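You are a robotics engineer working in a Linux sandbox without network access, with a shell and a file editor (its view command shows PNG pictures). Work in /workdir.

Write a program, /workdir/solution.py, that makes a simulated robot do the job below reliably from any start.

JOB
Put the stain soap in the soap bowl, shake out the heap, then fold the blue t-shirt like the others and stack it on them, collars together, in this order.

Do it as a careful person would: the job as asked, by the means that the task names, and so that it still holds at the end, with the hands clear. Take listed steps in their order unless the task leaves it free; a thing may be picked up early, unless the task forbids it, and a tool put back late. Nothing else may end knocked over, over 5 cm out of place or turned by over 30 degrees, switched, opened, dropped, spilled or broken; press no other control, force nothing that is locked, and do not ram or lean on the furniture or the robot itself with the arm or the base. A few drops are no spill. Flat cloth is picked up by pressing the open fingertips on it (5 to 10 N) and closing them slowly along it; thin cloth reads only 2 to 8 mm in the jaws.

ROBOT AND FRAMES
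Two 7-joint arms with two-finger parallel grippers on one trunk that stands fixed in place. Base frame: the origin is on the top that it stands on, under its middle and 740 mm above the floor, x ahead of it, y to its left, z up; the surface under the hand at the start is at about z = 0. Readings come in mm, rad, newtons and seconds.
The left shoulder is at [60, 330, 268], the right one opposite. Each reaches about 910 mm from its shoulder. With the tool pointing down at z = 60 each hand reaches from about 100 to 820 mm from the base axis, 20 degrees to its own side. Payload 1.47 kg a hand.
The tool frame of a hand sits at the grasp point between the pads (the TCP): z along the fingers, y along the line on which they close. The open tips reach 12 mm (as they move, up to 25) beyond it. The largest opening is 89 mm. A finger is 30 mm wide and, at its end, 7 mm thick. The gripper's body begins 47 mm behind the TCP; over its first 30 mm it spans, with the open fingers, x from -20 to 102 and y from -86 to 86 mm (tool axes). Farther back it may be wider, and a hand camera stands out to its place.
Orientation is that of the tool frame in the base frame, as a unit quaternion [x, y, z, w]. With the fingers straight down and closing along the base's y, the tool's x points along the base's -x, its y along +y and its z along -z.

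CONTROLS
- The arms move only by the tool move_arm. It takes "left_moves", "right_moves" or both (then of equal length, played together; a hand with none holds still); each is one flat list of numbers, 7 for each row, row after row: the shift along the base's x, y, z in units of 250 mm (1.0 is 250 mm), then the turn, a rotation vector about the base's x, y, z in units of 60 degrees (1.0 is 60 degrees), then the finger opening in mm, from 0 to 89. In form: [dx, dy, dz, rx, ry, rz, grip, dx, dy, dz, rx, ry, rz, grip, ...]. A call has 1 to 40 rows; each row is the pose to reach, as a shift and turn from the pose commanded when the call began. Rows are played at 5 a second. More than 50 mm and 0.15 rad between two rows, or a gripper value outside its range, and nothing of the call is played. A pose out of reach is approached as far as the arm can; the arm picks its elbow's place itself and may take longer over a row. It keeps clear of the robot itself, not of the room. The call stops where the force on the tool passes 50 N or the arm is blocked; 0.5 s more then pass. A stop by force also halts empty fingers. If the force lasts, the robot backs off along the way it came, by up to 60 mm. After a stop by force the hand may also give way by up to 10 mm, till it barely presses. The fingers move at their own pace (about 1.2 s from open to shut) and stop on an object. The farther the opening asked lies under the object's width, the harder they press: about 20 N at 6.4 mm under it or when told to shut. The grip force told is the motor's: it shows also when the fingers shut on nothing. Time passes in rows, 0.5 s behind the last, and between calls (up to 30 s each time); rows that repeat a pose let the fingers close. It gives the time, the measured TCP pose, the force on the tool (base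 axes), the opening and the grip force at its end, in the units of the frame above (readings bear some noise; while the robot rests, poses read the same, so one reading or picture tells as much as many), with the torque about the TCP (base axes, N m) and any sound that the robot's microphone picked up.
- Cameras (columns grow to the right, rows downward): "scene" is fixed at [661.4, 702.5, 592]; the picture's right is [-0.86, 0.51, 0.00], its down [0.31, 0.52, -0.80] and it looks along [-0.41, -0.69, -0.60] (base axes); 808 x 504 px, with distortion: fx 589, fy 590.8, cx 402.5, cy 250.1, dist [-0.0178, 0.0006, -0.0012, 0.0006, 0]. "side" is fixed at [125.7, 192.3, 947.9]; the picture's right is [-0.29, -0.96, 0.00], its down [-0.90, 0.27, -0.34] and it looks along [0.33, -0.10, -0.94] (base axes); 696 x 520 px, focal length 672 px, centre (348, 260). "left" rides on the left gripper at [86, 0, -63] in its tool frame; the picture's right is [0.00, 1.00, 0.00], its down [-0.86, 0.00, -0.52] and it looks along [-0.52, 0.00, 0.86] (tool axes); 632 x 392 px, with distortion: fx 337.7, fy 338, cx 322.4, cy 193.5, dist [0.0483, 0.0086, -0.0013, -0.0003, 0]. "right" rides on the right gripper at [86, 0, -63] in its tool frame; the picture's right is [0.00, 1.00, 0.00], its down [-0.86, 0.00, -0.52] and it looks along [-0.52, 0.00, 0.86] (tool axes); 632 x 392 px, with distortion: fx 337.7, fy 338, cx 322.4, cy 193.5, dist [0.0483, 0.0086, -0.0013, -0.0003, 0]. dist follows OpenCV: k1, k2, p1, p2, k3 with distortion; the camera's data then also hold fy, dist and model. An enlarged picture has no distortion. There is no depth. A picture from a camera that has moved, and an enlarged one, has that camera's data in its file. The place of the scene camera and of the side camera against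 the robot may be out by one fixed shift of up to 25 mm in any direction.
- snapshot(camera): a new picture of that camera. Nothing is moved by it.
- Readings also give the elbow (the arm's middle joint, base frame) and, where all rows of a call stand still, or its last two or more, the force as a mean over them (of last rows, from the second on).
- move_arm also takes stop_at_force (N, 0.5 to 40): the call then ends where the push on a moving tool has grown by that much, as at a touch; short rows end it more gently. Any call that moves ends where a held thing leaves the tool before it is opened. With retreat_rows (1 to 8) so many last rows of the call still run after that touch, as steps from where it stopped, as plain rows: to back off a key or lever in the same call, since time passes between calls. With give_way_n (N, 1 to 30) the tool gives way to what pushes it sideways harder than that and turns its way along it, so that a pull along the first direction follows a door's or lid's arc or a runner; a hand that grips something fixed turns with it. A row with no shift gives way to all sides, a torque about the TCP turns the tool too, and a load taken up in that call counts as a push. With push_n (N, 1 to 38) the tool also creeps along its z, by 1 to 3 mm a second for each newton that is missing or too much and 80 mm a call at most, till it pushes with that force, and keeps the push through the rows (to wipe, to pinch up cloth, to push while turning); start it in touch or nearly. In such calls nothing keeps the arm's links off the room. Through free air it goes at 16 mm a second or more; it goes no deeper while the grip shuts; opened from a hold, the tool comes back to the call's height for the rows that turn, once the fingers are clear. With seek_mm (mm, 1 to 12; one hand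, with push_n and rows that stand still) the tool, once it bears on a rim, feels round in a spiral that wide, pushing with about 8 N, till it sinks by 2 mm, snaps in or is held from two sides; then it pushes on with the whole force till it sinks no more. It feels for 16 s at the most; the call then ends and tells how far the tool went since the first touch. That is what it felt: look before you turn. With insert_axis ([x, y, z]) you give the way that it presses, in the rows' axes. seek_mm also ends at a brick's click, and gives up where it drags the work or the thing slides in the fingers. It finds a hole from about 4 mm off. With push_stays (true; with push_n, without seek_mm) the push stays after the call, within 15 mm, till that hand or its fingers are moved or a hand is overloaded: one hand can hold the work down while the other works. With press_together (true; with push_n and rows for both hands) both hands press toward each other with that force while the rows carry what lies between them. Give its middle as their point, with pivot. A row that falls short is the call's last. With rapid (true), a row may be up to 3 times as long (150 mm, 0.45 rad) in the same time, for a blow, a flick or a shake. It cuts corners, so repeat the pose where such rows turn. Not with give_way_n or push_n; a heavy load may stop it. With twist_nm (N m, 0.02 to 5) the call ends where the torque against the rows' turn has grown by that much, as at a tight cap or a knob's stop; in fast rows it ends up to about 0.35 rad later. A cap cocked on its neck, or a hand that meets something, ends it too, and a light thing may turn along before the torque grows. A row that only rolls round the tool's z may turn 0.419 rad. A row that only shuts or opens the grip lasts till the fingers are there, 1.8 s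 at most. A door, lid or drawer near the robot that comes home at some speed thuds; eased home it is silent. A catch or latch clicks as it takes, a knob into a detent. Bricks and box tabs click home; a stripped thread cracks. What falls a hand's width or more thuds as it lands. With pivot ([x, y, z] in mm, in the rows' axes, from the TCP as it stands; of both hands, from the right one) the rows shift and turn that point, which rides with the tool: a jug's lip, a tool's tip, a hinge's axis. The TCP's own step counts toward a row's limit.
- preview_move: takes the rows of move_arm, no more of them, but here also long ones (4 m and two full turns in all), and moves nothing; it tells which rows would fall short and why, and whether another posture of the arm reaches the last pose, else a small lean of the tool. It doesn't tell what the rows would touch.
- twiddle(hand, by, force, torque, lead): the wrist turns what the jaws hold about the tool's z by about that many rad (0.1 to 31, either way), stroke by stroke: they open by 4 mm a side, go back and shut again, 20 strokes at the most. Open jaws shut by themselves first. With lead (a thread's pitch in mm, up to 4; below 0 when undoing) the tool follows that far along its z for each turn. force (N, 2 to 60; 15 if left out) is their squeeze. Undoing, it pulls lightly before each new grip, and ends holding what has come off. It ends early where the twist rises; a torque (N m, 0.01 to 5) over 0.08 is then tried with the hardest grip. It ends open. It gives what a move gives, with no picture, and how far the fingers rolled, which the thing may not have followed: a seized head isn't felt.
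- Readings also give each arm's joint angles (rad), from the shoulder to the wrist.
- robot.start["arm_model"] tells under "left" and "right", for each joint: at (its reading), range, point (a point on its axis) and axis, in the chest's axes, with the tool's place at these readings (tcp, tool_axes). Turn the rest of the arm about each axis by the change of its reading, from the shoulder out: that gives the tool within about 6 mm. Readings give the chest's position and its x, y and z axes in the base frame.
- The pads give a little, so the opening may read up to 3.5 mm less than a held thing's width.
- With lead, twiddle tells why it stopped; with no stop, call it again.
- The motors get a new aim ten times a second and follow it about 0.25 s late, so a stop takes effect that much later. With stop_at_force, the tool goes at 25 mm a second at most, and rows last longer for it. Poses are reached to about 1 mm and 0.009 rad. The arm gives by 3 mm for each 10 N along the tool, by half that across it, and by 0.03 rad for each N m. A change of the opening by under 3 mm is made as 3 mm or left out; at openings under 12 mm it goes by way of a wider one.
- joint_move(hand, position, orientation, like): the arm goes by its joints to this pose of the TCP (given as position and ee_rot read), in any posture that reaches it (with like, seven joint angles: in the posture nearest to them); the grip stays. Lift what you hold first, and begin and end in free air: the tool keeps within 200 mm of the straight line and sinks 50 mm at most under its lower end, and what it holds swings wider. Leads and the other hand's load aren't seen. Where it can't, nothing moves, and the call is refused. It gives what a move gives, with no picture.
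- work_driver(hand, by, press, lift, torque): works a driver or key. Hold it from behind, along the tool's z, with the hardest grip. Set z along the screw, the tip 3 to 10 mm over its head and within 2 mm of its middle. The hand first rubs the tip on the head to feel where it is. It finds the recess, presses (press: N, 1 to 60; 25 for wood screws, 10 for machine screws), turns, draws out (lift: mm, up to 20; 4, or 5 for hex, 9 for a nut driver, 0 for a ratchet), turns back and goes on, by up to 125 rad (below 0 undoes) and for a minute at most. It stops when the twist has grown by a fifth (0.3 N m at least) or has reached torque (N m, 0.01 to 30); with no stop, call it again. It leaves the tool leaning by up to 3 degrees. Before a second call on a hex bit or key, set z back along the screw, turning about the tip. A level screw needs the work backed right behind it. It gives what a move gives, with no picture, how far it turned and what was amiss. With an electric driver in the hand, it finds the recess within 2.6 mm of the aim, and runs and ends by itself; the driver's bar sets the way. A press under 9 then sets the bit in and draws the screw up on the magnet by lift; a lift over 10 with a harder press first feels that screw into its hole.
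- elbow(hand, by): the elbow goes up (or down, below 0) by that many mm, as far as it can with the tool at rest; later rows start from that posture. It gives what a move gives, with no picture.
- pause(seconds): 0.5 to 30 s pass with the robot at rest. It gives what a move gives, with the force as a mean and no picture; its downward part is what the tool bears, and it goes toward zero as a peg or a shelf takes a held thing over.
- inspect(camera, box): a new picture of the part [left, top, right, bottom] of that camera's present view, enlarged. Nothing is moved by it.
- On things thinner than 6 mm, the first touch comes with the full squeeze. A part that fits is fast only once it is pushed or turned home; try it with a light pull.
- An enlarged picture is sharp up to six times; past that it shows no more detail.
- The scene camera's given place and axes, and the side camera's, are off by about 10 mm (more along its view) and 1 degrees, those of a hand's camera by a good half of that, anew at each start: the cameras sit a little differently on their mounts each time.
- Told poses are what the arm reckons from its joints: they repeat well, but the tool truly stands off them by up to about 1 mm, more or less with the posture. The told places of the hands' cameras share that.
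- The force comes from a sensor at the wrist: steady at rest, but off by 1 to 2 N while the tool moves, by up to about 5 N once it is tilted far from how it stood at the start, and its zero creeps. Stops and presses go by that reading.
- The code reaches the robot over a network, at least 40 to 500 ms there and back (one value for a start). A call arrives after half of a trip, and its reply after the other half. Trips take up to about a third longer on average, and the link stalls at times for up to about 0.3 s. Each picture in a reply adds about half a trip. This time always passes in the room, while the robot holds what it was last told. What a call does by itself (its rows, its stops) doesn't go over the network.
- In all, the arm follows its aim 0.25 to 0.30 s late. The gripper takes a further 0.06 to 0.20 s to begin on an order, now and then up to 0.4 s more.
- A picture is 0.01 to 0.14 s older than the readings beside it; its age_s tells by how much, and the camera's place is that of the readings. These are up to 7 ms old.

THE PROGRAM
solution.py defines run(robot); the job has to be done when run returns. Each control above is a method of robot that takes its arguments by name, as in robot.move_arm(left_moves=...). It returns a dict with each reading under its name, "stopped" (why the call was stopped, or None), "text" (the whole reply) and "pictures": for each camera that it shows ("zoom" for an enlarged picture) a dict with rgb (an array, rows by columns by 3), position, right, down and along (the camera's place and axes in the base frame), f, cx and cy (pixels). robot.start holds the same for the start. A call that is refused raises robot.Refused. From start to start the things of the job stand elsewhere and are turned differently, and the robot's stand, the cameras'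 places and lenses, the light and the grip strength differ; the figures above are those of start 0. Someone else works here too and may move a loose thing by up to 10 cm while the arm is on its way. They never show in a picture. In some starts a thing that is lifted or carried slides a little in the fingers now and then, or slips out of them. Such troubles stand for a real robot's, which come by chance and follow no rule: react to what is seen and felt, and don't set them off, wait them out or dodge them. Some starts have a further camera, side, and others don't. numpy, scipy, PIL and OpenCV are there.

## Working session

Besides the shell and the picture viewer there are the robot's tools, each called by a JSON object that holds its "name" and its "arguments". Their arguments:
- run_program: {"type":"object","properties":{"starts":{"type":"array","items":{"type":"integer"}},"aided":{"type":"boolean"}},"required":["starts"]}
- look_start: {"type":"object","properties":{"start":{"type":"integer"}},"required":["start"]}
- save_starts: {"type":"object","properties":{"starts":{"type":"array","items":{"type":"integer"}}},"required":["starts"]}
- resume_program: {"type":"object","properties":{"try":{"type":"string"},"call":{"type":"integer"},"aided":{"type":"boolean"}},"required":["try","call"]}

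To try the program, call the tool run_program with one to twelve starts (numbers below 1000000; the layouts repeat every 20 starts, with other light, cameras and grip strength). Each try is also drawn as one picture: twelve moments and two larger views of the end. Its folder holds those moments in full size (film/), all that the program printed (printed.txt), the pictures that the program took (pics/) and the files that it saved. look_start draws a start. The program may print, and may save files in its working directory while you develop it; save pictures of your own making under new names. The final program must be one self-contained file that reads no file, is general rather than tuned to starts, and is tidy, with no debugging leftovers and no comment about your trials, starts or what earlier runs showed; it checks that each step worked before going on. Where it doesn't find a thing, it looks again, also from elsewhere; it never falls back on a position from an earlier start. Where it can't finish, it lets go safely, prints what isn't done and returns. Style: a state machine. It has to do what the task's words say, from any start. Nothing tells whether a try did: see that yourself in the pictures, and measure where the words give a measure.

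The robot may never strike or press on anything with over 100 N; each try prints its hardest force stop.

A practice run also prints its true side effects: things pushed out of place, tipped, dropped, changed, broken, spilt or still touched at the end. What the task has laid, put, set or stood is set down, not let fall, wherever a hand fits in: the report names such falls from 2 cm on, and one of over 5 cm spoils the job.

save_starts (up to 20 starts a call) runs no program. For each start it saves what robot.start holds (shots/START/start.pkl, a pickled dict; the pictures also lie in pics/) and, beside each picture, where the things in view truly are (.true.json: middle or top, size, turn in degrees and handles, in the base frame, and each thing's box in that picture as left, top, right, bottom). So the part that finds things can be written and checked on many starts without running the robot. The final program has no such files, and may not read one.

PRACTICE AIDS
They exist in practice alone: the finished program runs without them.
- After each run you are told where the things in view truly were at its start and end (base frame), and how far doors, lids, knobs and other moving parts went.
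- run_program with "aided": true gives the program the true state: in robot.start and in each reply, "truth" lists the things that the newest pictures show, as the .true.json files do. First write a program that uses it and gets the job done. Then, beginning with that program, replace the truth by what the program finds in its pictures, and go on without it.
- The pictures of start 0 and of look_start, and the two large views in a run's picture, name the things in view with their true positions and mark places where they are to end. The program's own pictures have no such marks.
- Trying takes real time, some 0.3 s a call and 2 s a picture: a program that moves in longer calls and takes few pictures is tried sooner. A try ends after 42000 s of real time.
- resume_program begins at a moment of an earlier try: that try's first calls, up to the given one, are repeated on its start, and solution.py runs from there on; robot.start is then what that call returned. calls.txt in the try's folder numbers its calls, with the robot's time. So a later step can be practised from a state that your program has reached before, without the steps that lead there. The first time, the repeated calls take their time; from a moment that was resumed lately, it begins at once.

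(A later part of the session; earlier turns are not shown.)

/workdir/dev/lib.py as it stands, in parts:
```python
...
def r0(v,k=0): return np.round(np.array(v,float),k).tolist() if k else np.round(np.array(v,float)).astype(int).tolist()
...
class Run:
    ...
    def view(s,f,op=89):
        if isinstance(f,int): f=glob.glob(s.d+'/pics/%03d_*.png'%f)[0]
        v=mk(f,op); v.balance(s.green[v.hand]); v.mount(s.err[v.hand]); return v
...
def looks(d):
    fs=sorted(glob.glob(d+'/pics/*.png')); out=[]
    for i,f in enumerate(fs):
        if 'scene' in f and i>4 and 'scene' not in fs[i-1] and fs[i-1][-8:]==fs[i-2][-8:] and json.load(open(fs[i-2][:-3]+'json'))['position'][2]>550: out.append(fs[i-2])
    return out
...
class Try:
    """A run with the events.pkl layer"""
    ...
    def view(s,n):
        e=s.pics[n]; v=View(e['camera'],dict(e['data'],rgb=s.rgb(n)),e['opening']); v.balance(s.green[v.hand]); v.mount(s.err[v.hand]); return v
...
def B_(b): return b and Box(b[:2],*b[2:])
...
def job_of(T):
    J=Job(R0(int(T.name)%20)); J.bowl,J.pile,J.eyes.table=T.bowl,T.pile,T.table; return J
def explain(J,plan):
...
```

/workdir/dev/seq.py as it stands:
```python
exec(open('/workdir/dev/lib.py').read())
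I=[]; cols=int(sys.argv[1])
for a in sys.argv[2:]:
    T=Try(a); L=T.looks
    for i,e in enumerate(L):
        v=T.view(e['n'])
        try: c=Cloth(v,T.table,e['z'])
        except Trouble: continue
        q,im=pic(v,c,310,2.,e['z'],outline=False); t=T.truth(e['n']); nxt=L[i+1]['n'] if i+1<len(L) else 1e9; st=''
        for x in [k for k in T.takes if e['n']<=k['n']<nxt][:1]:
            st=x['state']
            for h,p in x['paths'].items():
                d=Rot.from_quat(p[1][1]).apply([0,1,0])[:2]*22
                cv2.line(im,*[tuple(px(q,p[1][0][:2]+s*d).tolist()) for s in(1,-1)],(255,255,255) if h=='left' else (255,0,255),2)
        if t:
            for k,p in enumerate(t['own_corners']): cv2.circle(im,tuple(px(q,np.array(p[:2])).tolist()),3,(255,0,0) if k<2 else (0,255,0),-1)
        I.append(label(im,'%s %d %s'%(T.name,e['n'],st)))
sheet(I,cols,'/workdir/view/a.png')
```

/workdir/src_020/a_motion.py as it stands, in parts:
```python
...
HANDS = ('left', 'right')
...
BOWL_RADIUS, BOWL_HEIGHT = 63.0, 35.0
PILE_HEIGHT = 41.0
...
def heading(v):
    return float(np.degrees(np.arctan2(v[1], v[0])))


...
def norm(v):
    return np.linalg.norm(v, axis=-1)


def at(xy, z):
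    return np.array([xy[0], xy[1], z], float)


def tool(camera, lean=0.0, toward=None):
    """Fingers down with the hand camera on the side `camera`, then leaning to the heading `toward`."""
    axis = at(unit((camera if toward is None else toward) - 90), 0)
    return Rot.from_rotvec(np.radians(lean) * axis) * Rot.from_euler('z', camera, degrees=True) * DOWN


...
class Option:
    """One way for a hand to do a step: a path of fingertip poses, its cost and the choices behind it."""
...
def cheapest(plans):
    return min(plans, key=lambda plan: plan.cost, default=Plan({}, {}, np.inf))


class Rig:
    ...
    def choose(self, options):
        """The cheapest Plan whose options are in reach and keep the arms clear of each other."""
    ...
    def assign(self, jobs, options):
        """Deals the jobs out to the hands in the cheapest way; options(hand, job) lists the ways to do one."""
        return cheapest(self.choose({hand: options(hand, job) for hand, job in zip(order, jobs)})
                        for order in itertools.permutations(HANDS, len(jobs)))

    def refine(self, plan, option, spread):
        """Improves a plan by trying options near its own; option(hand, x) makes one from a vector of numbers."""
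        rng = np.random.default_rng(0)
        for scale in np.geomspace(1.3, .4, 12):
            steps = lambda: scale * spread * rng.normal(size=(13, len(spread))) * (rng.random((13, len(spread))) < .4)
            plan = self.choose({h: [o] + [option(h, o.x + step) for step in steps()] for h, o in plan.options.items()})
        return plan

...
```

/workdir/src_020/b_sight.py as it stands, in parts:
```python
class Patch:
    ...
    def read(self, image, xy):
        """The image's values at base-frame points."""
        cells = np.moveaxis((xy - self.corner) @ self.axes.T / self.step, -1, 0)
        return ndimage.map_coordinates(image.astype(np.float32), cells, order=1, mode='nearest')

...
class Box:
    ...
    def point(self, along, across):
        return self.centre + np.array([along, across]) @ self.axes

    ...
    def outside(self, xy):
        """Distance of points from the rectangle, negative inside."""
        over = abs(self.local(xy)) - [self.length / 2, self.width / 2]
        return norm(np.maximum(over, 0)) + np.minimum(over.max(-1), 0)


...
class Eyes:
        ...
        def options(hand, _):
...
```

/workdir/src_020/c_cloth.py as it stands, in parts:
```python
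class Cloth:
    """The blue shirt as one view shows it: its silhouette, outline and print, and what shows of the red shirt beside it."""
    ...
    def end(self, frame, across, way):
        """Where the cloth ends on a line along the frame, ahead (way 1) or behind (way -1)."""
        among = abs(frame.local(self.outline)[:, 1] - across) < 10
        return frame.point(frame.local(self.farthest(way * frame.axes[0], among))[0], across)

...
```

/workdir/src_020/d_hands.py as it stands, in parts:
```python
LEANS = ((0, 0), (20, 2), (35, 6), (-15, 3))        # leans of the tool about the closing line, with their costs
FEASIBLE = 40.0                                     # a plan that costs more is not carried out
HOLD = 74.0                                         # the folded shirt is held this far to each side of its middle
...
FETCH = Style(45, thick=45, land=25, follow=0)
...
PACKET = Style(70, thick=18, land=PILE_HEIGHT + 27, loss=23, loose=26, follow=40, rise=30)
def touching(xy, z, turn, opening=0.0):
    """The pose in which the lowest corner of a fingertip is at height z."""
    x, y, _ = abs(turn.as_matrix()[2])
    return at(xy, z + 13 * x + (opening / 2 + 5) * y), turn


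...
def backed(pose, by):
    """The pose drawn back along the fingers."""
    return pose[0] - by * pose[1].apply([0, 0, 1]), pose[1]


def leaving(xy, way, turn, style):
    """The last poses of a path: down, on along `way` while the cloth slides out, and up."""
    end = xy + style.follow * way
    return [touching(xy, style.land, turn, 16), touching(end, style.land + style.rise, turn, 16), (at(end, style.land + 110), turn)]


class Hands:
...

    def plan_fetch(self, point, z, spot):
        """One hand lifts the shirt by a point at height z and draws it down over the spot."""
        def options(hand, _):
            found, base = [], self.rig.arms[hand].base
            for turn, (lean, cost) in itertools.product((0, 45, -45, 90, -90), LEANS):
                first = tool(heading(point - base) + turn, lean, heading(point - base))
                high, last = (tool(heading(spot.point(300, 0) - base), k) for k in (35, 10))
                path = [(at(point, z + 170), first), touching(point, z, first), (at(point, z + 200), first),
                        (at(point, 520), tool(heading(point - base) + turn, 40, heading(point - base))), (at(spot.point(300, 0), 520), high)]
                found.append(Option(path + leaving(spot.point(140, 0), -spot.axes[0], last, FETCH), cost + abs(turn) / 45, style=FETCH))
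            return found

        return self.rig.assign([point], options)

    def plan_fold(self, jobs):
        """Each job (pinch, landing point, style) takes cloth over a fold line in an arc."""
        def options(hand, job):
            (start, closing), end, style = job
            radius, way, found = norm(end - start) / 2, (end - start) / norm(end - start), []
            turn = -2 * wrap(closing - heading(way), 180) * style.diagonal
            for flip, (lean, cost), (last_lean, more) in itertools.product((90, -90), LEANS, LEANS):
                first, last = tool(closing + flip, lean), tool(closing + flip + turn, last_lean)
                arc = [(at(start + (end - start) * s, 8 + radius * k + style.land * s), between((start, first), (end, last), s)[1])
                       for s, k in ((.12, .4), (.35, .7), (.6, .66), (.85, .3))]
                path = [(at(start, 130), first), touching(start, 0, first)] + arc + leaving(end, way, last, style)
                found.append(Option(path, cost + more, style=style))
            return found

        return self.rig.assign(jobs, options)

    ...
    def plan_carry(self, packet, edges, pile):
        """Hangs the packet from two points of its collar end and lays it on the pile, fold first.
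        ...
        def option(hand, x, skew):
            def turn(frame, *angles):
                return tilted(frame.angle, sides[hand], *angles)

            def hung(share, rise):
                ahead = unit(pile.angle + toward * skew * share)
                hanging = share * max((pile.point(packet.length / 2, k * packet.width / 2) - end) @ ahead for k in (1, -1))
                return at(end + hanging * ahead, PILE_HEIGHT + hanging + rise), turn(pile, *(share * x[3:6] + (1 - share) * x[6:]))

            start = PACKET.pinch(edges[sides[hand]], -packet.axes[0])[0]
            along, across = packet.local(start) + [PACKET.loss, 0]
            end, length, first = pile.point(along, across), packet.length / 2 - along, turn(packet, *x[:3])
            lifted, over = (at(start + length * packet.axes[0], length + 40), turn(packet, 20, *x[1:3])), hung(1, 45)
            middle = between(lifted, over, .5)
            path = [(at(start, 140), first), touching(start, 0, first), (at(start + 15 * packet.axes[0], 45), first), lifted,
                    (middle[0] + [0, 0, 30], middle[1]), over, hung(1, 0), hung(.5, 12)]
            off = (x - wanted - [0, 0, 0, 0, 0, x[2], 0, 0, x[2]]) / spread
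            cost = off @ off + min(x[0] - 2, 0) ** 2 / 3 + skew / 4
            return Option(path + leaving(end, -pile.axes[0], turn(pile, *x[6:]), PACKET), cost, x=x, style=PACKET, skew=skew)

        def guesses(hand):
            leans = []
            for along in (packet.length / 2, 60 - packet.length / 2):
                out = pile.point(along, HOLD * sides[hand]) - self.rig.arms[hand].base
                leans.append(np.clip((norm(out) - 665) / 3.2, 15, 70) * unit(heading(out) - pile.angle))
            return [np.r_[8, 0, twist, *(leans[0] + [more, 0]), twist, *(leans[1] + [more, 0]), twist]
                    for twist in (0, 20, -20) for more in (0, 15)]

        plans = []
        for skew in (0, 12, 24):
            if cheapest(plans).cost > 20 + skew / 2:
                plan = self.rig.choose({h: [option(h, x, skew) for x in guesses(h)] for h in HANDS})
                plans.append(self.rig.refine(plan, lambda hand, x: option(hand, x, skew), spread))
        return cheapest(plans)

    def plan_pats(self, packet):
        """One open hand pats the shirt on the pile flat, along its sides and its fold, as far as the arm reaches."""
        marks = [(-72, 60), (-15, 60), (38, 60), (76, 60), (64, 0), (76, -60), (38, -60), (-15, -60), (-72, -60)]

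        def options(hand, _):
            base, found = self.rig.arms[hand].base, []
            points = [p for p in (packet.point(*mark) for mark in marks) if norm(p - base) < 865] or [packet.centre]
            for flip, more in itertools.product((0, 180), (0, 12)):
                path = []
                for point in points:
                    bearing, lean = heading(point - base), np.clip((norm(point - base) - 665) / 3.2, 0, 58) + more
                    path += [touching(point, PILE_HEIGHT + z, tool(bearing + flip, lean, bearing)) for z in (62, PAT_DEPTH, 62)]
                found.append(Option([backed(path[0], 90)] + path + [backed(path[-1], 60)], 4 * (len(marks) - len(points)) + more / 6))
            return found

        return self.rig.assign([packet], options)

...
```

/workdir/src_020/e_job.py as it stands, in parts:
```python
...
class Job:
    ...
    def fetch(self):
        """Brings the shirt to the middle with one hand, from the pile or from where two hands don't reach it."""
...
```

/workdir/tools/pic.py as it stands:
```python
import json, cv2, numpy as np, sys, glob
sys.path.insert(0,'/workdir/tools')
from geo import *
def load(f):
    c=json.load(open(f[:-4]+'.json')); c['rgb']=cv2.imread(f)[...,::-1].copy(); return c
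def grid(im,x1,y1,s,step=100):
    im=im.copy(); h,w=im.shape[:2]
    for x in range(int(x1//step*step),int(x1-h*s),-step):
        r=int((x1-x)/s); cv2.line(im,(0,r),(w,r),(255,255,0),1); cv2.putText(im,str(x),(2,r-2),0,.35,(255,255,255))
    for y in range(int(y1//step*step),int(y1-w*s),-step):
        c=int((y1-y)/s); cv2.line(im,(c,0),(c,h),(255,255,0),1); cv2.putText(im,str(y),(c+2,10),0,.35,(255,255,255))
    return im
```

```bash
cd /workdir && cat src/c_cloth.py; cat src/dev_resume.py; cat > dev/t_fetch.py <<'E'
exec(open('/workdir/dev/lib.py').read())
for a in sys.argv[1:]:
    T=Try(a); J=job_of(T); sp=[e for e in T.E if e['kind']=='spot'][-1]; J.spot,J.rough_spot=B_(sp['box']),B_(sp['rough'])
    J.rig.obstacles=[(lambda xy: norm(xy - J.bowl) - BOWL_RADIUS, BOWL_HEIGHT), (lambda xy: J.pile.outside(xy), PILE_HEIGHT)]
    e=T.looks[-1]; J.cloth=Cloth(T.view(e['n']),T.table,e['z']); got=[]
    J.hands.carry_out=lambda plan,*a,**k: got.append(plan)
    pf=J.hands.plan_fetch; P=[]
    J.hands.plan_fetch=lambda *a: (P.append((a,pf(*a))),P[-1][1])[1]
    t=time.time(); r=J.fetch(); print(a,r and r.__name__,'%.1fs'%(time.time()-t),[(r0(p[0][0]),round(p[1].cost),p[1].hands) for p in P])
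    if os.environ.get('X'): explain(J,P[-1][1])
E
X=1 python dev/t_fetch.py 372; python dev/t_fetch.py 352 342 362 343 341 345 347 348 350 355 356 329 339 337 333 334 331 326 324 318 300
```

```text
class Cloth:
    """The blue shirt as one view shows it: its silhouette, outline and print, and what shows of the red shirt beside it."""

    def __init__(self, view, table, z=4.0):
        wide = Patch(view.position, (520, 640), 4.0)
        blobs = wide.blobs(wide.morph(view.colours(wide, z)['blue'], cv2.MORPH_OPEN, 4), 1500)
        points = [wide.xy[b] for b in blobs if table.outside(wide.xy[b].mean(0)) < 0]
        if not points:
            raise Trouble('the blue shirt is not in view')
        low, high = np.concatenate(points).min(0), np.concatenate(points).max(0)
        self.patch = patch = Patch((low + high) / 2, (high - low) / 2 + 50, 1.0)
        colours = view.colours(patch, z)
        blue = np.any(patch.blobs(cv2.GaussianBlur(colours['blue'].astype(np.float32), (0, 0), 1.5) > .5, 800), 0)
        inside, near = patch.depth(patch.hull(blue)), patch.depth(blue)
        self.motif = np.zeros(patch.shape, bool)
        for mark in patch.blobs(colours['white'], 60):
            self.motif |= mark & (inside > -3) & ((inside[mark] > 2).mean() > .6 and near[mark].max() > -7)
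        joined = patch.morph(blue | self.motif, cv2.MORPH_CLOSE, 4) & patch.morph(self.motif, cv2.MORPH_DILATE, 8)
        self.mask = ndimage.binary_fill_holes(patch.blobs(blue | joined, 0)[0])
        self.motif &= self.mask
        self.whole = not (patch.morph(~colours['seen'], cv2.MORPH_DILATE, 4) & self.mask).any()
        self.field = patch.depth(self.mask)
        self.outline, self.points = patch.outline(self.mask), patch.xy[self.mask]
        self.centre = self.points.mean(0)
        self.red = patch.xy[patch.morph(colours['red'], cv2.MORPH_OPEN, 4) & (table.outside(patch.xy) < -20)]

    def depth(self, xy):
        return self.patch.read(self.field, xy)

    def pinch(self, tip):
        """The point and closing heading that take a tip of the outline with the least cloth under the open fingers."""
        point = tip - 4 * unit(heading(tip - self.points[norm(self.points - tip) < 30].mean(0)))
        fingers = np.array([(side * 26, across) for side in (1, -1) for across in (-12, 0, 12)])
        under = lambda angle: (np.maximum(self.depth(point + fingers @ [unit(angle), unit(angle + 90)]) + 5, 0) ** 2).sum()
        return point, min(range(0, 180, 5), key=under)

    def tips(self):
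        """Pairs of points that stick out of the shirt's bulk, as cuffs and corners do; the likeliest pair first."""
        patch, tips = self.patch, []
        beyond = -patch.depth(self.field > 24) - 24
        for tip in patch.blobs(self.mask & (beyond > 3), 8)[:7]:
            points = patch.xy[tip & (beyond > beyond[tip].max() - 2)]
            tips.append((points.mean(0), patch.area(tip)))
        worth = lambda a, b: min(norm(a[0] - b[0]), 450) ** 1.2 * np.sqrt(min(a[1], 150) * min(b[1], 150))
        return [(a[0], b[0]) for a, b in sorted(itertools.combinations(tips, 2), key=lambda pair: -worth(*pair))]

    def beside(self, tip, other):
        """Points of the outline near a tip, by falling distance from the other tip."""
        found = [tip]
        for point in self.outline[np.argsort(-norm(self.outline - other))]:
            if norm(point - tip) < 150 and norm(point - other) > 160 and norm(np.array(found) - point).min() > 35:
                found.append(point)
        return found[1:]

    def farthest(self, direction, among):
        """The outline's farthest point in a direction, among some of its points."""
        points = self.outline[among] if np.any(among) else self.outline
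        reach = points @ direction
        return points[reach > reach.max() - 2].mean(0)

    def body(self):
        """The hem with both side seams, as a Box centred on the hem and heading for the collar; or None."""
        hem = [(0, y) for y in np.linspace(-.8, .8, 11)]
        marks = np.array(hem + [(x, side) for side in (1, -1) for x in np.linspace(40, 180, 8)])

        def misfit(x):
            depth = self.depth(x[:2] + (marks * [1, x[3] / 2]) @ [unit(x[2]), unit(x[2] + 90)])
            return np.r_[np.where(marks[:, 0] > 110, np.minimum(depth, 6), depth), (x[3] - HEM) / 8]

        corners = cv2.approxPolyDP(cv2.convexHull(self.outline.astype(np.float32)), 4, True)[:, 0].astype(float)
        guesses = []
        for a, b in itertools.permutations(corners, 2):
            angle = heading(a - b) - 90
            if 270 < norm(a - b) < 390 and (self.centre - a) @ unit(angle) > 80:
                guesses.append(np.r_[(a + b) / 2, angle, HEM])
        fits = [least_squares(misfit, x, loss='soft_l1', f_scale=4, x_scale=[4, 4, 1, 4], max_nfev=30).x
                for x in sorted(guesses, key=lambda x: abs(misfit(x)).mean())[:4]]
        for x in sorted(fits, key=lambda x: abs(misfit(x)).mean())[:1]:
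            body = Box(x[:2], x[2], 0, x[3])
            body.misfit = abs(misfit(x)).mean()
            along, across = body.local(self.patch.xy[self.motif]).T
            body.face_up = (along < 270).sum() > 300
            if body.misfit < 4.5 and abs(x[3] - HEM) < 35 and ((along < 150) | (abs(across) > 100)).sum() < 400:
                return body
        return None

    def corner(self, frame, along, across, reach=70):
        """The outline's corner near the frame's point (along, across), with `along` 0 at the hem."""
        outward = np.array([-1 if along < 100 else 1, np.sign(across)]) @ frame.axes / np.sqrt(2)
        return self.farthest(outward, norm(self.outline - frame.point(along, across)) < reach)

    def end(self, frame, across, way):
        """Where the cloth ends on a line along the frame, ahead (way 1) or behind (way -1)."""
        among = abs(frame.local(self.outline)[:, 1] - across) < 10
        return frame.point(frame.local(self.farthest(way * frame.axes[0], among))[0], across)

    def neck(self, frame):
        """The middle between the collar's two points."""
        local = frame.local(self.outline)
        return np.mean([self.farthest(frame.axes[0], abs(local[:, 1] - 60 * side) < 35) for side in (1, -1)], 0)

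    def sleeve(self, frame, side):
        """The sleeve's tip, or the middle of its crease if it is tucked under."""
        along, across = frame.local(self.outline).T
        return self.farthest(np.array([.3, side]) @ frame.axes, (along > 290) & ((along < 395) | (abs(across) > TUCKED)))

    def edges(self, frame, stations):
        """How far the cloth reaches to the left and to the right of the frame's axis at each station."""
        local = frame.local(self.points)
        rows = [local[abs(local[:, 0] - x) < 6, 1] for x in stations]
        return {side: np.array([(side * row).max(initial=0) + 1 for row in rows]) for side in (1, -1)}
def resumed(robot, d):
    """A Job with the calibration of an earlier try"""
    R = Spy(robot); n = int(d.split('start')[-1])
    R.start = R.last = {**pickle.load(open('/workdir/shots/%d/start.pkl' % (n % 20), 'rb')), **robot.start}
    J = Job(R); E = pickle.load(open('/workdir/runs/%s/events.pkl' % d, 'rb')); c = [e for e in E if e['kind'] == 'calib'][-1]; EV.append(c)
    B = lambda b: Box(b[:2], *b[2:]); s = [e for e in E if e['kind'] == 'spot'][-1]
    J.eyes.green, J.eyes.errors, J.eyes.table, J.bowl, J.pile, J.soap_done = c['green'], c['errors'], B(c['table']), c['bowl'], B(c['pile']), True
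    J.spot, J.rough_spot = B(s['box']), B(s['rough']); J.frame = J.spot; J.shirt_at = J.spot.point(200, 0); instrument(J, R)
    return J, R
def stepwise(J, R, stops):
    """Splits carry_out for pictures"""
    def carry_out(plan):
        H = J.hands; log('ways', {h: getattr(o, 'way', None) for h, o in plan.options.items()})
        H.take(plan, [o.style for o in plan.options.values()]); R.extra('pinch', *plan.hands); first = 2
        for k in stops:
            J.rig.move(plan.part(first, k + 1), step=35); first = k + 1; R.extra('at%d' % k, 'scene', *plan.hands)
        J.rig.move(plan.part(first, -2), step=35); R.extra('held', *plan.hands); H.release(plan.part(-3))
    J.hands.carry_out = carry_out
def run(robot):
    try: experiment(robot)
    except Exception: log(traceback.format_exc()); print('crash')
    log('END real %.0f' % (time.time() - T0))
372 None 0.1s [([787, 102], 184, ['left'])]
left strain [4499.9] own 3.0 
    0 [787, 102, 211] [0.3, 0.8, 0.0, 0.98, -0.0, 1.01, 0.79] [0.0] [0.5]
    1 [787, 102, 45] [0.3, 0.95, 0.0, 1.2, -0.0, 0.64, 0.79] [0.0] [0.5]
    2 [787, 102, 241] [0.3, 0.81, 0.0, 0.88, -0.0, 1.11, 0.79] [0.0] [3.7]
    3 [787, 102, 520] [0.3, 0.77, 0.0, 0.33, -0.0, 1.34, 0.79] [0.069] [152.1]
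    4 [575, -18, 520] [0.6, 1.07, 0.0, -0.05, -0.03, 2.32, -0.01] [1.025] [3754.8]
    5 [418, -46, 27] [0.81, 2.06, 0.02, -0.05, 0.02, 2.77, 0.22] [1.945] [4395.7]
    6 [418, -46, 30] [0.83, 2.06, -0.02, -0.05, -0.07, 2.78, 0.18] [1.947] [4395.7]
    7 [418, -46, 135] [0.83, 2.05, -0.02, -0.05, -0.09, 2.91, 0.16] [2.11] [4499.9]
352 None 0.1s [([778, 105], 149, ['left'])]
342 survey 0.1s [([733, 152], 31, ['left'])]
362 survey 0.1s [([733, 152], 31, ['left'])]
343 survey 0.1s [([437, -455], 37, ['right'])]
341 survey 0.1s [([457, -98], 34, ['left'])]
345 survey 0.2s [([539, -439], 36, ['right'])]
347 survey 0.2s [([474, -384], 37, ['right'])]
348 survey 0.2s [([418, -434], 35, ['right'])]
350 survey 0.2s [([460, -320], 35, ['right'])]
355 survey 0.2s [([558, -399], 33, ['right'])]
356 survey 0.1s [([458, -107], 34, ['left'])]
329 survey 0.1s [([424, -355], 36, ['right'])]
339 survey 0.1s [([448, -323], 34, ['right'])]
337 survey 0.2s [([452, -282], 33, ['right'])]
333 survey 0.2s [([408, -452], 35, ['right'])]
334 survey 0.1s [([374, -397], 37, ['right'])]
331 survey 0.1s [([506, -437], 35, ['right'])]
326 survey 0.1s [([417, -313], 35, ['right'])]
324 survey 0.2s [([425, -232], 33, ['left'])]
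318 survey 0.1s [([482, -145], 34, ['left'])]
300 survey 0.1s [([419, -186], 33, ['left'])]
```

```bash
cd /workdir && cat > dev/t_carry12.py <<'E'
exec(open('/workdir/dev/lib.py').read())
for a in sys.argv[1:]:
    T=Try(a); J=job_of(T); t=[t for t in T.takes if t['state']=='stack'][-1]; J.pile=B_(t['pile']); packet=B_(t['shape'])
    J.rig.obstacles=[(lambda xy: norm(xy - J.bowl) - BOWL_RADIUS, BOWL_HEIGHT), (lambda xy: J.pile.outside(xy), PILE_HEIGHT)]
    e=[l for l in T.looks if l['n']<=t['n']][-1]; c=Cloth(T.view(e['n']),T.table,e['z']); t0=time.time()
    plan=J.hands.plan_carry(packet,{s:c.end(packet,s*HOLD,-1) for s in (1,-1)},J.pile)
    print(a,'cost %.0f (was %.0f) %.0fs'%(plan.cost,t['cost'],time.time()-t0),*[(h[0],r0(o.x),o.skew,round(o.cost)) for h,o in plan.options.items()],flush=True)
    if os.environ.get('X'): explain(J,plan)
E
X=1 python dev/t_carry12.py 372; grep -n "right 'own\|left  {'own" runs/020_start372/log.txt | tail -3 | cut -c1-250
```

```text
372 cost 73 (was 73) 5s ('l', [2, 2, 2, 15, -37, 16, -36, -43, 5], 12, 25) ('r', [5, -11, -13, 38, -64, -26, 45, -39, -19], 12, 21)
left strain [14.1] own 24.7 
    0 [478, -205, 140] [0.91, 0.92, 0.0, 0.84, -0.0, 1.42, 0.94] [0.0] [4.7]
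    1 [478, -205, 1] [0.91, 1.03, -0.0, 1.04, -0.0, 1.11, 0.94] [0.0] [4.7]
    2 [478, -190, 45] [0.89, 0.91, -0.0, 1.13, -0.0, 1.15, 0.93] [0.0] [4.7]
    3 [479, -17, 229] [0.84, 0.5, -0.06, 1.28, -0.2, 1.63, 0.84] [0.0] [4.7]
    4 [659, 158, 298] [0.56, 0.38, -0.15, 1.37, -0.38, 1.28, 0.73] [0.0] [4.7]
    5 [840, 334, 307] [0.23, 0.66, -0.21, 1.12, -0.36, 0.82, 0.69] [0.0] [4.7]
    6 [840, 334, 262] [0.24, 0.67, -0.22, 1.23, -0.4, 0.72, 0.75] [0.0] [4.7]
    7 [892, 226, 156] [0.13, 0.91, -0.0, 1.16, -0.05, 0.34, 0.49] [0.0] [6.9]
    8 [918, 127, 83] [-0.03, 1.3, 0.53, 0.91, 0.22, 0.11, -0.08] [0.0] [11.4]
    9 [924, 87, 113] [0.09, 1.32, 0.42, 0.75, 0.18, 0.19, 0.08] [0.0] [14.1]
    10 [924, 87, 178] [0.09, 1.19, 0.38, 0.8, 0.17, 0.26, 0.15] [0.0] [14.1]
right strain [8.4] own 21.4 
    0 [330, -196, 140] [0.47, -0.71, 0.0, 2.9, -0.02, 0.75, -2.43] [0.0] [0.1]
    1 [330, -196, 3] [0.42, -0.13, 0.03, 3.03, -0.08, 0.04, -2.38] [0.0] [8.3]
    2 [330, -181, 45] [0.48, -0.34, 0.03, 3.0, -0.03, 0.28, -2.36] [0.0] [8.3]
    3 [331, -16, 220] [0.76, -0.49, 0.06, 2.6, 0.21, 0.66, -2.23] [0.0] [8.3]
    4 [518, 133, 273] [0.72, 0.11, 0.06, 2.14, -0.03, 0.05, -2.06] [0.0] [8.3]
    5 [706, 283, 267] [0.92, 1.03, -0.34, 1.1, -0.1, -0.26, -1.77] [0.0] [8.3]
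    6 [706, 283, 222] [0.94, 1.12, -0.37, 1.09, -0.05, -0.32, -1.77] [0.0] [8.3]
    7 [747, 201, 144] [0.37, 1.18, 0.31, 1.06, -0.91, -0.23, -1.58] [0.0] [8.3]
    8 [771, 113, 83] [-0.13, 1.47, 1.08, 1.18, -0.93, 0.14, -2.31] [0.0] [8.4]
    9 [777, 74, 113] [-0.25, 1.4, 1.12, 1.29, -0.9, 0.18, -2.35] [0.0] [8.4]
    10 [777, 74, 178] [-0.28, 1.29, 1.17, 1.31, -0.86, 0.25, -2.32] [0.0] [8.4]
gap [(64, 13, 16), (66, 15, 16), (65, 15, 16), (47, 13, 16), (68, 13, 16), (67, 15, 21), (70, 15, 21), (43, 15, 21), (53, 15, 21), (58, 18, 24), (58, 18, 24)]
95:  80 snapshot t 0.0 real 1 left  {'own_corners': [[619, -144, 2], [283, -168, 2], [179, 88, 4], [626, 66, 1]], 'neck': [392, 4, 6], 'lies_open': 0.65, 'top_z': 32.0}
166:  138 snapshot t 0.0 real 2 left  {'own_corners': [[462, -235, 18], [364, -233, 24], [335, -50, 13], [434, -50, 9]], 'neck': [387, -208, 23], 'lies_open': 0.26, 'top_z': 40.0}
189:  157 snapshot t 0.0 real 1 left  {'own_corners': [[778, 166, 85], [888, 30, 2], [824, 167, 51], [917, 114, 52]], 'neck': [774, 68, 60], 'lies_open': 0.17, 'top_z': 127.0}
```

View /workdir/runs/020_start372/film.png

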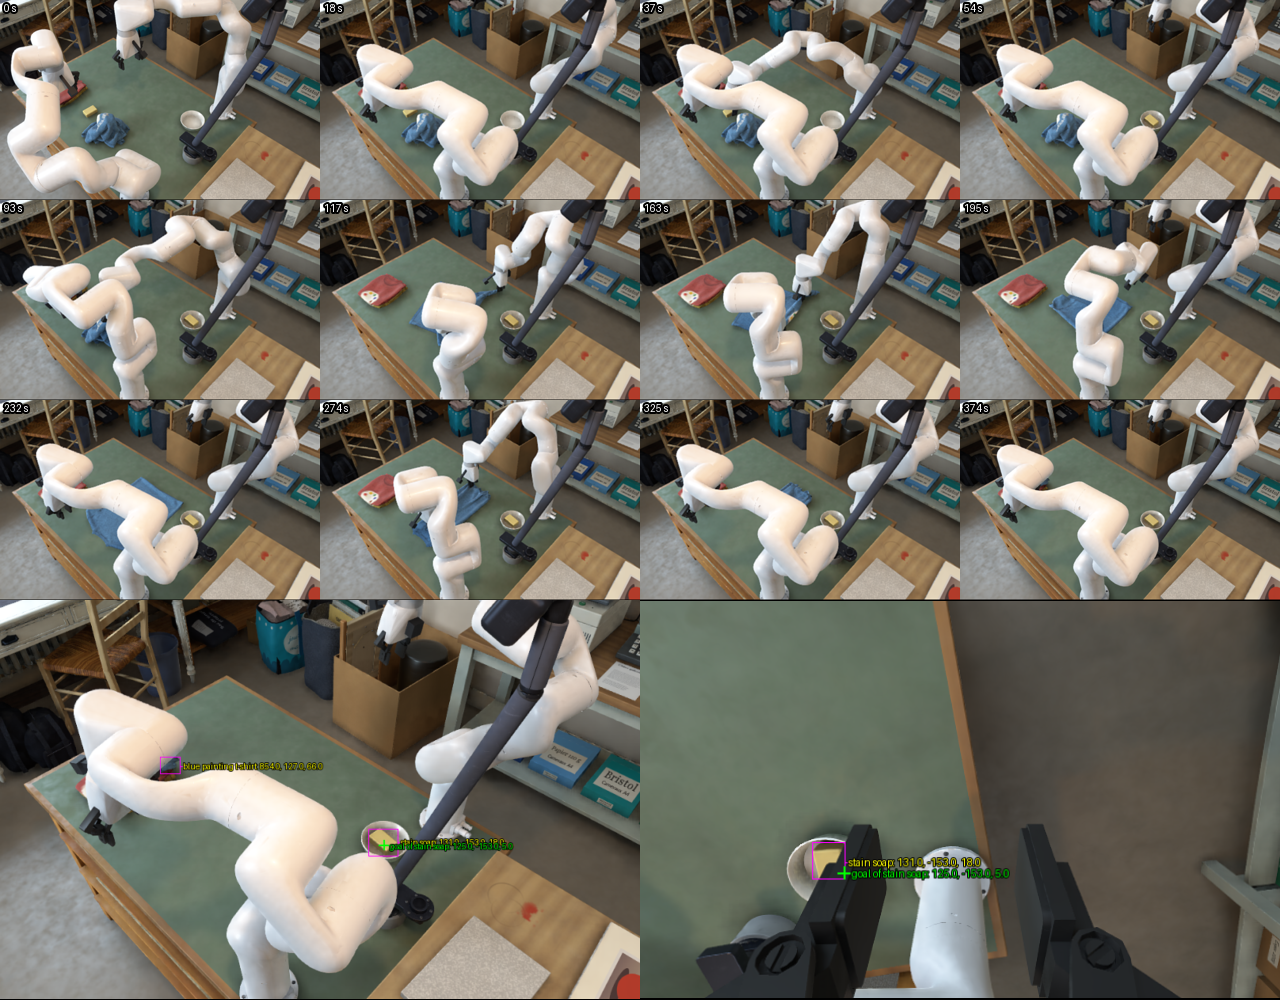

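```bash
cd /workdir && python - <<'E'
import re
p='src/d_hands.py'; s=open(p).read()
old='''            cost = off @ off + min(x[0] - 2, 0) ** 2 / 3 + skew / 4
            return Option(path + leaving(end, -pile.axes[0], turn(pile, *x[6:]), PACKET), cost, x=x, style=PACKET, skew=skew)
'''
new='''            cost = off @ off + min(x[0] - 2, 0) ** 2 / 3 + min(x[6] + 8, 0) ** 2 / 25 + skew / 4
            landed, loosened, _ = leaving(end, -pile.axes[0], turn(pile, *x[6:]), PACKET)
            return Option(path + [landed, loosened, backed(loosened, 130)], cost, x=x, style=PACKET, skew=skew)
'''
assert old in s; s=s.replace(old,new)
old=s[s.index('    def plan_fetch'):s.index('    def plan_fold')]
new='''    def plan_fetch(self, point, z, spot):
        """One hand lifts the shirt by a point at height z and draws it down over the spot."""
        def options(hand, _):
            found, base, above = [], self.rig.arms[hand].base, spot.point(300, 0)
            for turn, (lean, cost), early in itertools.product((0, 45, -45, 90, -90), LEANS, (0, .6)):
                first, raised = (tool(heading(point - base) + turn, k, heading(point - base)) for k in (lean, 40))
                high, last = (tool(heading(above - base), k) for k in (35, 10))
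                path = [(at(point, z + 170), first), touching(point, z, first), (at(point, z + 200), first),
                        (at(point + early * (above - point), 520), raised), (at(above, 520), high)]
                found.append(Option(path + leaving(spot.point(140, 0), -spot.axes[0], last, FETCH),
                                    cost + abs(turn) / 45 + 8 * early, style=FETCH))
            return found

        return self.rig.assign([point], options)

'''
s=s.replace(old,new); open(p,'w').write(s)
E
python dev/t_fetch.py 372 352 342 343 341 329; X=1 python dev/t_carry12.py 372; python dev/t_carry12.py 352 332 312 342 362 322 302 343 345 347 355 348 329 341 331
```

```text
372 survey 0.2s [([787, 102], 39, ['left'])]
352 survey 0.2s [([778, 105], 36, ['left'])]
342 survey 0.2s [([733, 152], 31, ['left'])]
343 survey 0.2s [([437, -455], 37, ['right'])]
341 survey 0.2s [([457, -98], 34, ['left'])]
329 survey 0.1s [([424, -355], 36, ['right'])]
372 cost 85 (was 73) 5s ('l', [4, 0, 3, 12, -40, -4, -16, -47, 2], 24, 23) ('r', [8, -7, -11, 24, -58, -28, 59, -34, -12], 24, 22)
left strain [18.9] own 23.2 
    0 [478, -205, 140] [0.92, 0.94, -0.0, 0.81, -0.04, 1.45, 0.99] [0.0] [5.7]
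    1 [478, -205, 0] [0.92, 1.05, -0.0, 1.02, -0.05, 1.13, 1.0] [0.0] [5.7]
    2 [478, -190, 45] [0.91, 0.92, -0.0, 1.11, -0.05, 1.16, 0.98] [0.0] [5.7]
    3 [479, -17, 229] [0.85, 0.48, -0.05, 1.32, -0.22, 1.6, 0.88] [0.0] [5.7]
    4 [632, 158, 309] [0.59, 0.25, -0.14, 1.53, -0.43, 1.23, 0.64] [0.0] [5.7]
    5 [786, 332, 330] [0.25, 0.38, -0.21, 1.5, -0.44, 0.66, 0.43] [0.0] [5.7]
    6 [786, 332, 285] [0.25, 0.4, -0.22, 1.59, -0.49, 0.56, 0.5] [0.0] [5.7]
    7 [879, 230, 164] [0.23, 0.85, -0.14, 1.26, -0.29, 0.32, 0.56] [0.0] [8.4]
    8 [918, 127, 81] [0.24, 1.25, -0.03, 0.87, -0.15, 0.18, 0.57] [0.0] [11.2]
    9 [924, 87, 111] [0.3, 1.33, -0.05, 0.61, -0.15, 0.35, 0.62] [0.0] [17.1]
    10 [828, 104, 196] [0.38, 0.69, -0.14, 1.52, -0.25, 0.08, 0.75] [0.0] [18.9]
right strain [11.2] own 22.3 
    0 [330, -196, 140] [0.41, -0.67, -0.0, 2.86, 0.11, 0.79, -2.61] [0.0] [1.0]
    1 [330, -196, 2] [0.61, -0.12, -0.1, 2.98, 0.43, 0.12, -2.86] [0.0] [8.9]
    2 [330, -181, 45] [0.51, -0.32, -0.02, 2.97, 0.19, 0.33, -2.63] [0.0] [8.9]
    3 [331, -16, 220] [0.71, -0.45, 0.07, 2.55, 0.29, 0.73, -2.35] [0.0] [8.9]
    4 [503, 122, 270] [0.65, 0.07, 0.15, 2.1, -0.17, 0.26, -1.94] [0.0] [8.9]
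    5 [676, 260, 261] [0.87, 0.81, -0.22, 1.21, -0.99, 0.1, -1.06] [0.0] [9.5]
    6 [676, 260, 216] [0.92, 0.89, -0.33, 1.19, -1.12, 0.03, -0.84] [0.0] [10.7]
    7 [738, 198, 144] [0.2, 1.2, 0.63, 1.12, -1.01, -0.06, -1.75] [0.0] [10.7]
    8 [771, 113, 83] [-0.19, 1.71, 1.42, 1.11, -0.72, 0.33, -2.88] [0.0] [11.2]
    9 [777, 74, 113] [-0.31, 1.66, 1.43, 1.21, -0.72, 0.37, -2.85] [0.0] [11.2]
    10 [734, -39, 162] [-0.74, 1.55, 1.44, 1.64, -0.74, 0.38, -2.78] [0.0] [11.2]
gap [(51, 15, 16), (51, 15, 16), (51, 15, 16), (36, 13, 16), (58, 13, 16), (74, 18, 21), (74, 18, 21), (43, 16, 21), (38, 16, 21), (38, 16, 21), (120, 21, 24)]
352 cost 87 (was 80) 5s ('l', [3, 1, 10, 9, -30, -2, -26, -47, 13], 12, 35) ('r', [7, -9, -18, 36, -52, -8, 53, -35, -25], 12, 20)
332 cost 88 (was 76) 5s ('l', [5, -4, 11, 20, -34, -3, -16, -46, 27], 12, 23) ('r', [1, -14, -11, 46, -58, -20, 43, -49, -20], 12, 25)
312 cost 84 (was 72) 5s ('l', [3, 1, 6, 14, -34, 12, -14, -49, 9], 12, 19) ('r', [6, -11, -6, 28, -59, 5, 42, -58, -3], 12, 21)
342 cost 67 (was 64) 5s ('l', [2, -2, 1, 31, -24, 1, 3, -36, -2], 24, 15) ('r', [9, -4, -20, 40, -55, -22, 18, -64, -12], 24, 26)
362 cost 65 (was 72) 5s ('l', [2, 4, 3, 35, -17, 20, 2, -32, 2], 24, 16) ('r', [6, -3, -7, 50, -38, -9, 45, -42, -12], 24, 17)
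322 cost 80 (was 78) 5s ('l', [-1, -7, 15, 26, -15, 20, -7, -29, 19], 24, 24) ('r', [5, -12, -10, 48, -46, -13, 39, -12, -14], 24, 17)
302 cost 95 (was 84) 5s ('l', [0, -15, 9, 16, -27, 21, -13, -28, 23], 24, 27) ('r', [3, -17, -14, 44, -36, -19, 25, -30, -17], 24, 20)
343 cost 60 (was 57) 4s ('l', [3, -12, 15, 31, -39, 39, 27, -41, 20], 24, 23) ('r', [2, -13, 3, 22, 22, -7, 4, -9, 4], 24, 14)
345 cost 40 (was 41) 4s ('l', [2, -5, -11, 12, -70, -16, -2, -58, -19], 0, 23) ('r', [4, -3, 3, 16, 5, 3, 22, 7, 4], 0, 3)
347 cost 29 (was 28) 3s ('l', [3, -1, -9, 12, -45, -10, -4, -33, -19], 0, 13) ('r', [5, 2, 11, 26, -21, 12, 29, 5, 20], 0, 5)
355 cost 41 (was 41) 4s ('l', [6, -6, 0, 29, -59, 3, 12, -52, -2], 0, 14) ('r', [4, -2, 30, 12, -16, 21, 27, 4, 25], 0, 16)
348 cost 43 (was 43) 4s ('l', [7, -5, -2, 50, -48, 1, 22, -26, 0], 24, 14) ('r', [4, -2, 12, 25, 2, 9, 14, 6, 17], 24, 11)
329 cost 39 (was 39) 4s ('l', [6, -5, 21, 62, -10, 20, 41, -16, 20], 24, 18) ('r', [3, -5, 0, 28, -8, -3, 15, 13, -3], 24, 11)
341 cost 27 (was 27) 3s ('l', [0, 0, -20, 23, -5, -29, 9, 9, -16], 0, 14) ('r', [6, 2, 4, 16, 1, 5, 9, 12, 5], 0, 3)
331 cost 36 (was 37) 4s ('l', [5, -6, -10, 23, -48, -24, 15, -40, -19], 12, 16) ('r', [6, -1, 4, 22, 9, 6, 17, -4, 9], 12, 5)
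```

```bash
cd /workdir && python - <<'E'
p='src/d_hands.py'; s=open(p).read()
s=s.replace("min(x[6] + 8, 0) ** 2 / 25","min(x[6] + 18, 0) ** 2 / 14")
old=s[s.index("        plans = []\n        for skew in (0, 12, 24):"):s.index("    def plan_pats")]
new='''        def refined(plan):
            return self.rig.refine(plan, lambda hand, x: option(hand, x, plan.options[hand].skew), spread)

        plans = []
        for skew in (0, 12, 24):
            if cheapest(plans).cost > 20 + skew / 2:
                plans.append(refined(self.rig.choose({h: [option(h, x, skew) for x in guesses(h)] for h in HANDS})))
        return cheapest(refined(plan) if plan.cost > FEASIBLE else plan for plan in plans)

'''
s=s.replace(old,new); open(p,'w').write(s)
E
python dev/t_carry12.py 372 352 332 312 342 362 322 302 343 345 347 355 348 329 341 331; python dev/seq.py 9 352 372 332
```

```text
372 cost 74 (was 73) 8s ('l', [6, -1, -1, 15, -25, -3, -22, -44, 1], 24, 19) ('r', [8, -10, -8, 9, -58, -14, 51, -25, -12], 24, 19)
352 cost 74 (was 80) 8s ('l', [3, 1, 6, 16, -30, 9, -26, -47, 8], 12, 24) ('r', [7, -9, -7, 36, -56, -7, 53, -34, -19], 12, 17)
332 cost 76 (was 76) 8s ('l', [3, 1, 9, 18, -37, 3, -20, -44, 13], 12, 20) ('r', [5, -12, -1, 39, -58, 4, 45, -32, -12], 12, 17)
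312 cost 77 (was 72) 9s ('l', [3, -3, 1, 19, -35, -4, -21, -51, 3], 12, 20) ('r', [9, -13, -4, 36, -56, -12, 47, -34, 2], 12, 16)
342 cost 64 (was 64) 9s ('l', [3, -2, 1, 31, -29, 2, 3, -36, -2], 24, 14) ('r', [6, -5, -14, 35, -55, -22, 18, -64, -12], 24, 24)
362 cost 66 (was 72) 10s ('l', [5, -4, -4, 44, -19, 3, -2, -34, -3], 24, 14) ('r', [3, -8, -7, 52, -48, -13, 47, -21, -6], 24, 18)
322 cost 78 (was 78) 10s ('l', [-1, -7, 10, 34, -15, 13, -7, -29, 18], 24, 22) ('r', [5, -12, -10, 48, -46, -13, 39, -12, -14], 24, 17)
302 cost 86 (was 84) 10s ('l', [-1, -12, -3, 31, -16, -12, -14, -29, -5], 24, 26) ('r', [4, -17, -14, 48, -37, -22, 38, -14, -23], 24, 20)
343 cost 52 (was 57) 8s ('l', [2, -18, 11, 41, -56, 18, 18, -38, 17], 12, 22) ('r', [2, -16, 2, 21, -5, -2, 24, 10, 0], 12, 11)
345 cost 39 (was 41) 7s ('l', [6, -5, -10, 12, -67, -16, -2, -58, -17], 0, 20) ('r', [4, -3, 3, 16, 5, 3, 22, 7, 4], 0, 3)
347 cost 29 (was 28) 2s ('l', [3, -1, -9, 12, -45, -10, -4, -33, -19], 0, 13) ('r', [5, 2, 11, 26, -21, 12, 29, 5, 20], 0, 5)
355 cost 38 (was 41) 8s ('l', [8, -6, 0, 22, -52, -3, 5, -34, -2], 0, 9) ('r', [4, -2, 30, 12, -16, 21, 22, 4, 25], 0, 16)
348 cost 41 (was 43) 8s ('l', [6, -5, -4, 50, -48, -4, 27, -26, -7], 24, 15) ('r', [4, -3, 12, 20, 2, 9, 14, 6, 17], 24, 11)
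329 cost 39 (was 39) 6s ('l', [8, -5, 21, 65, -20, 20, 41, -11, 20], 12, 15) ('r', [2, -5, 0, 19, 0, -7, 9, 13, -3], 12, 9)
341 cost 27 (was 27) 3s ('l', [0, 0, -20, 23, -5, -29, 9, 9, -16], 0, 14) ('r', [6, 2, 4, 16, 1, 5, 9, 12, 5], 0, 3)
331 cost 36 (was 37) 6s ('l', [5, -6, -10, 23, -48, -24, 15, -40, -19], 12, 16) ('r', [6, -1, 4, 22, 9, 6, 17, -4, 9], 12, 5)
```

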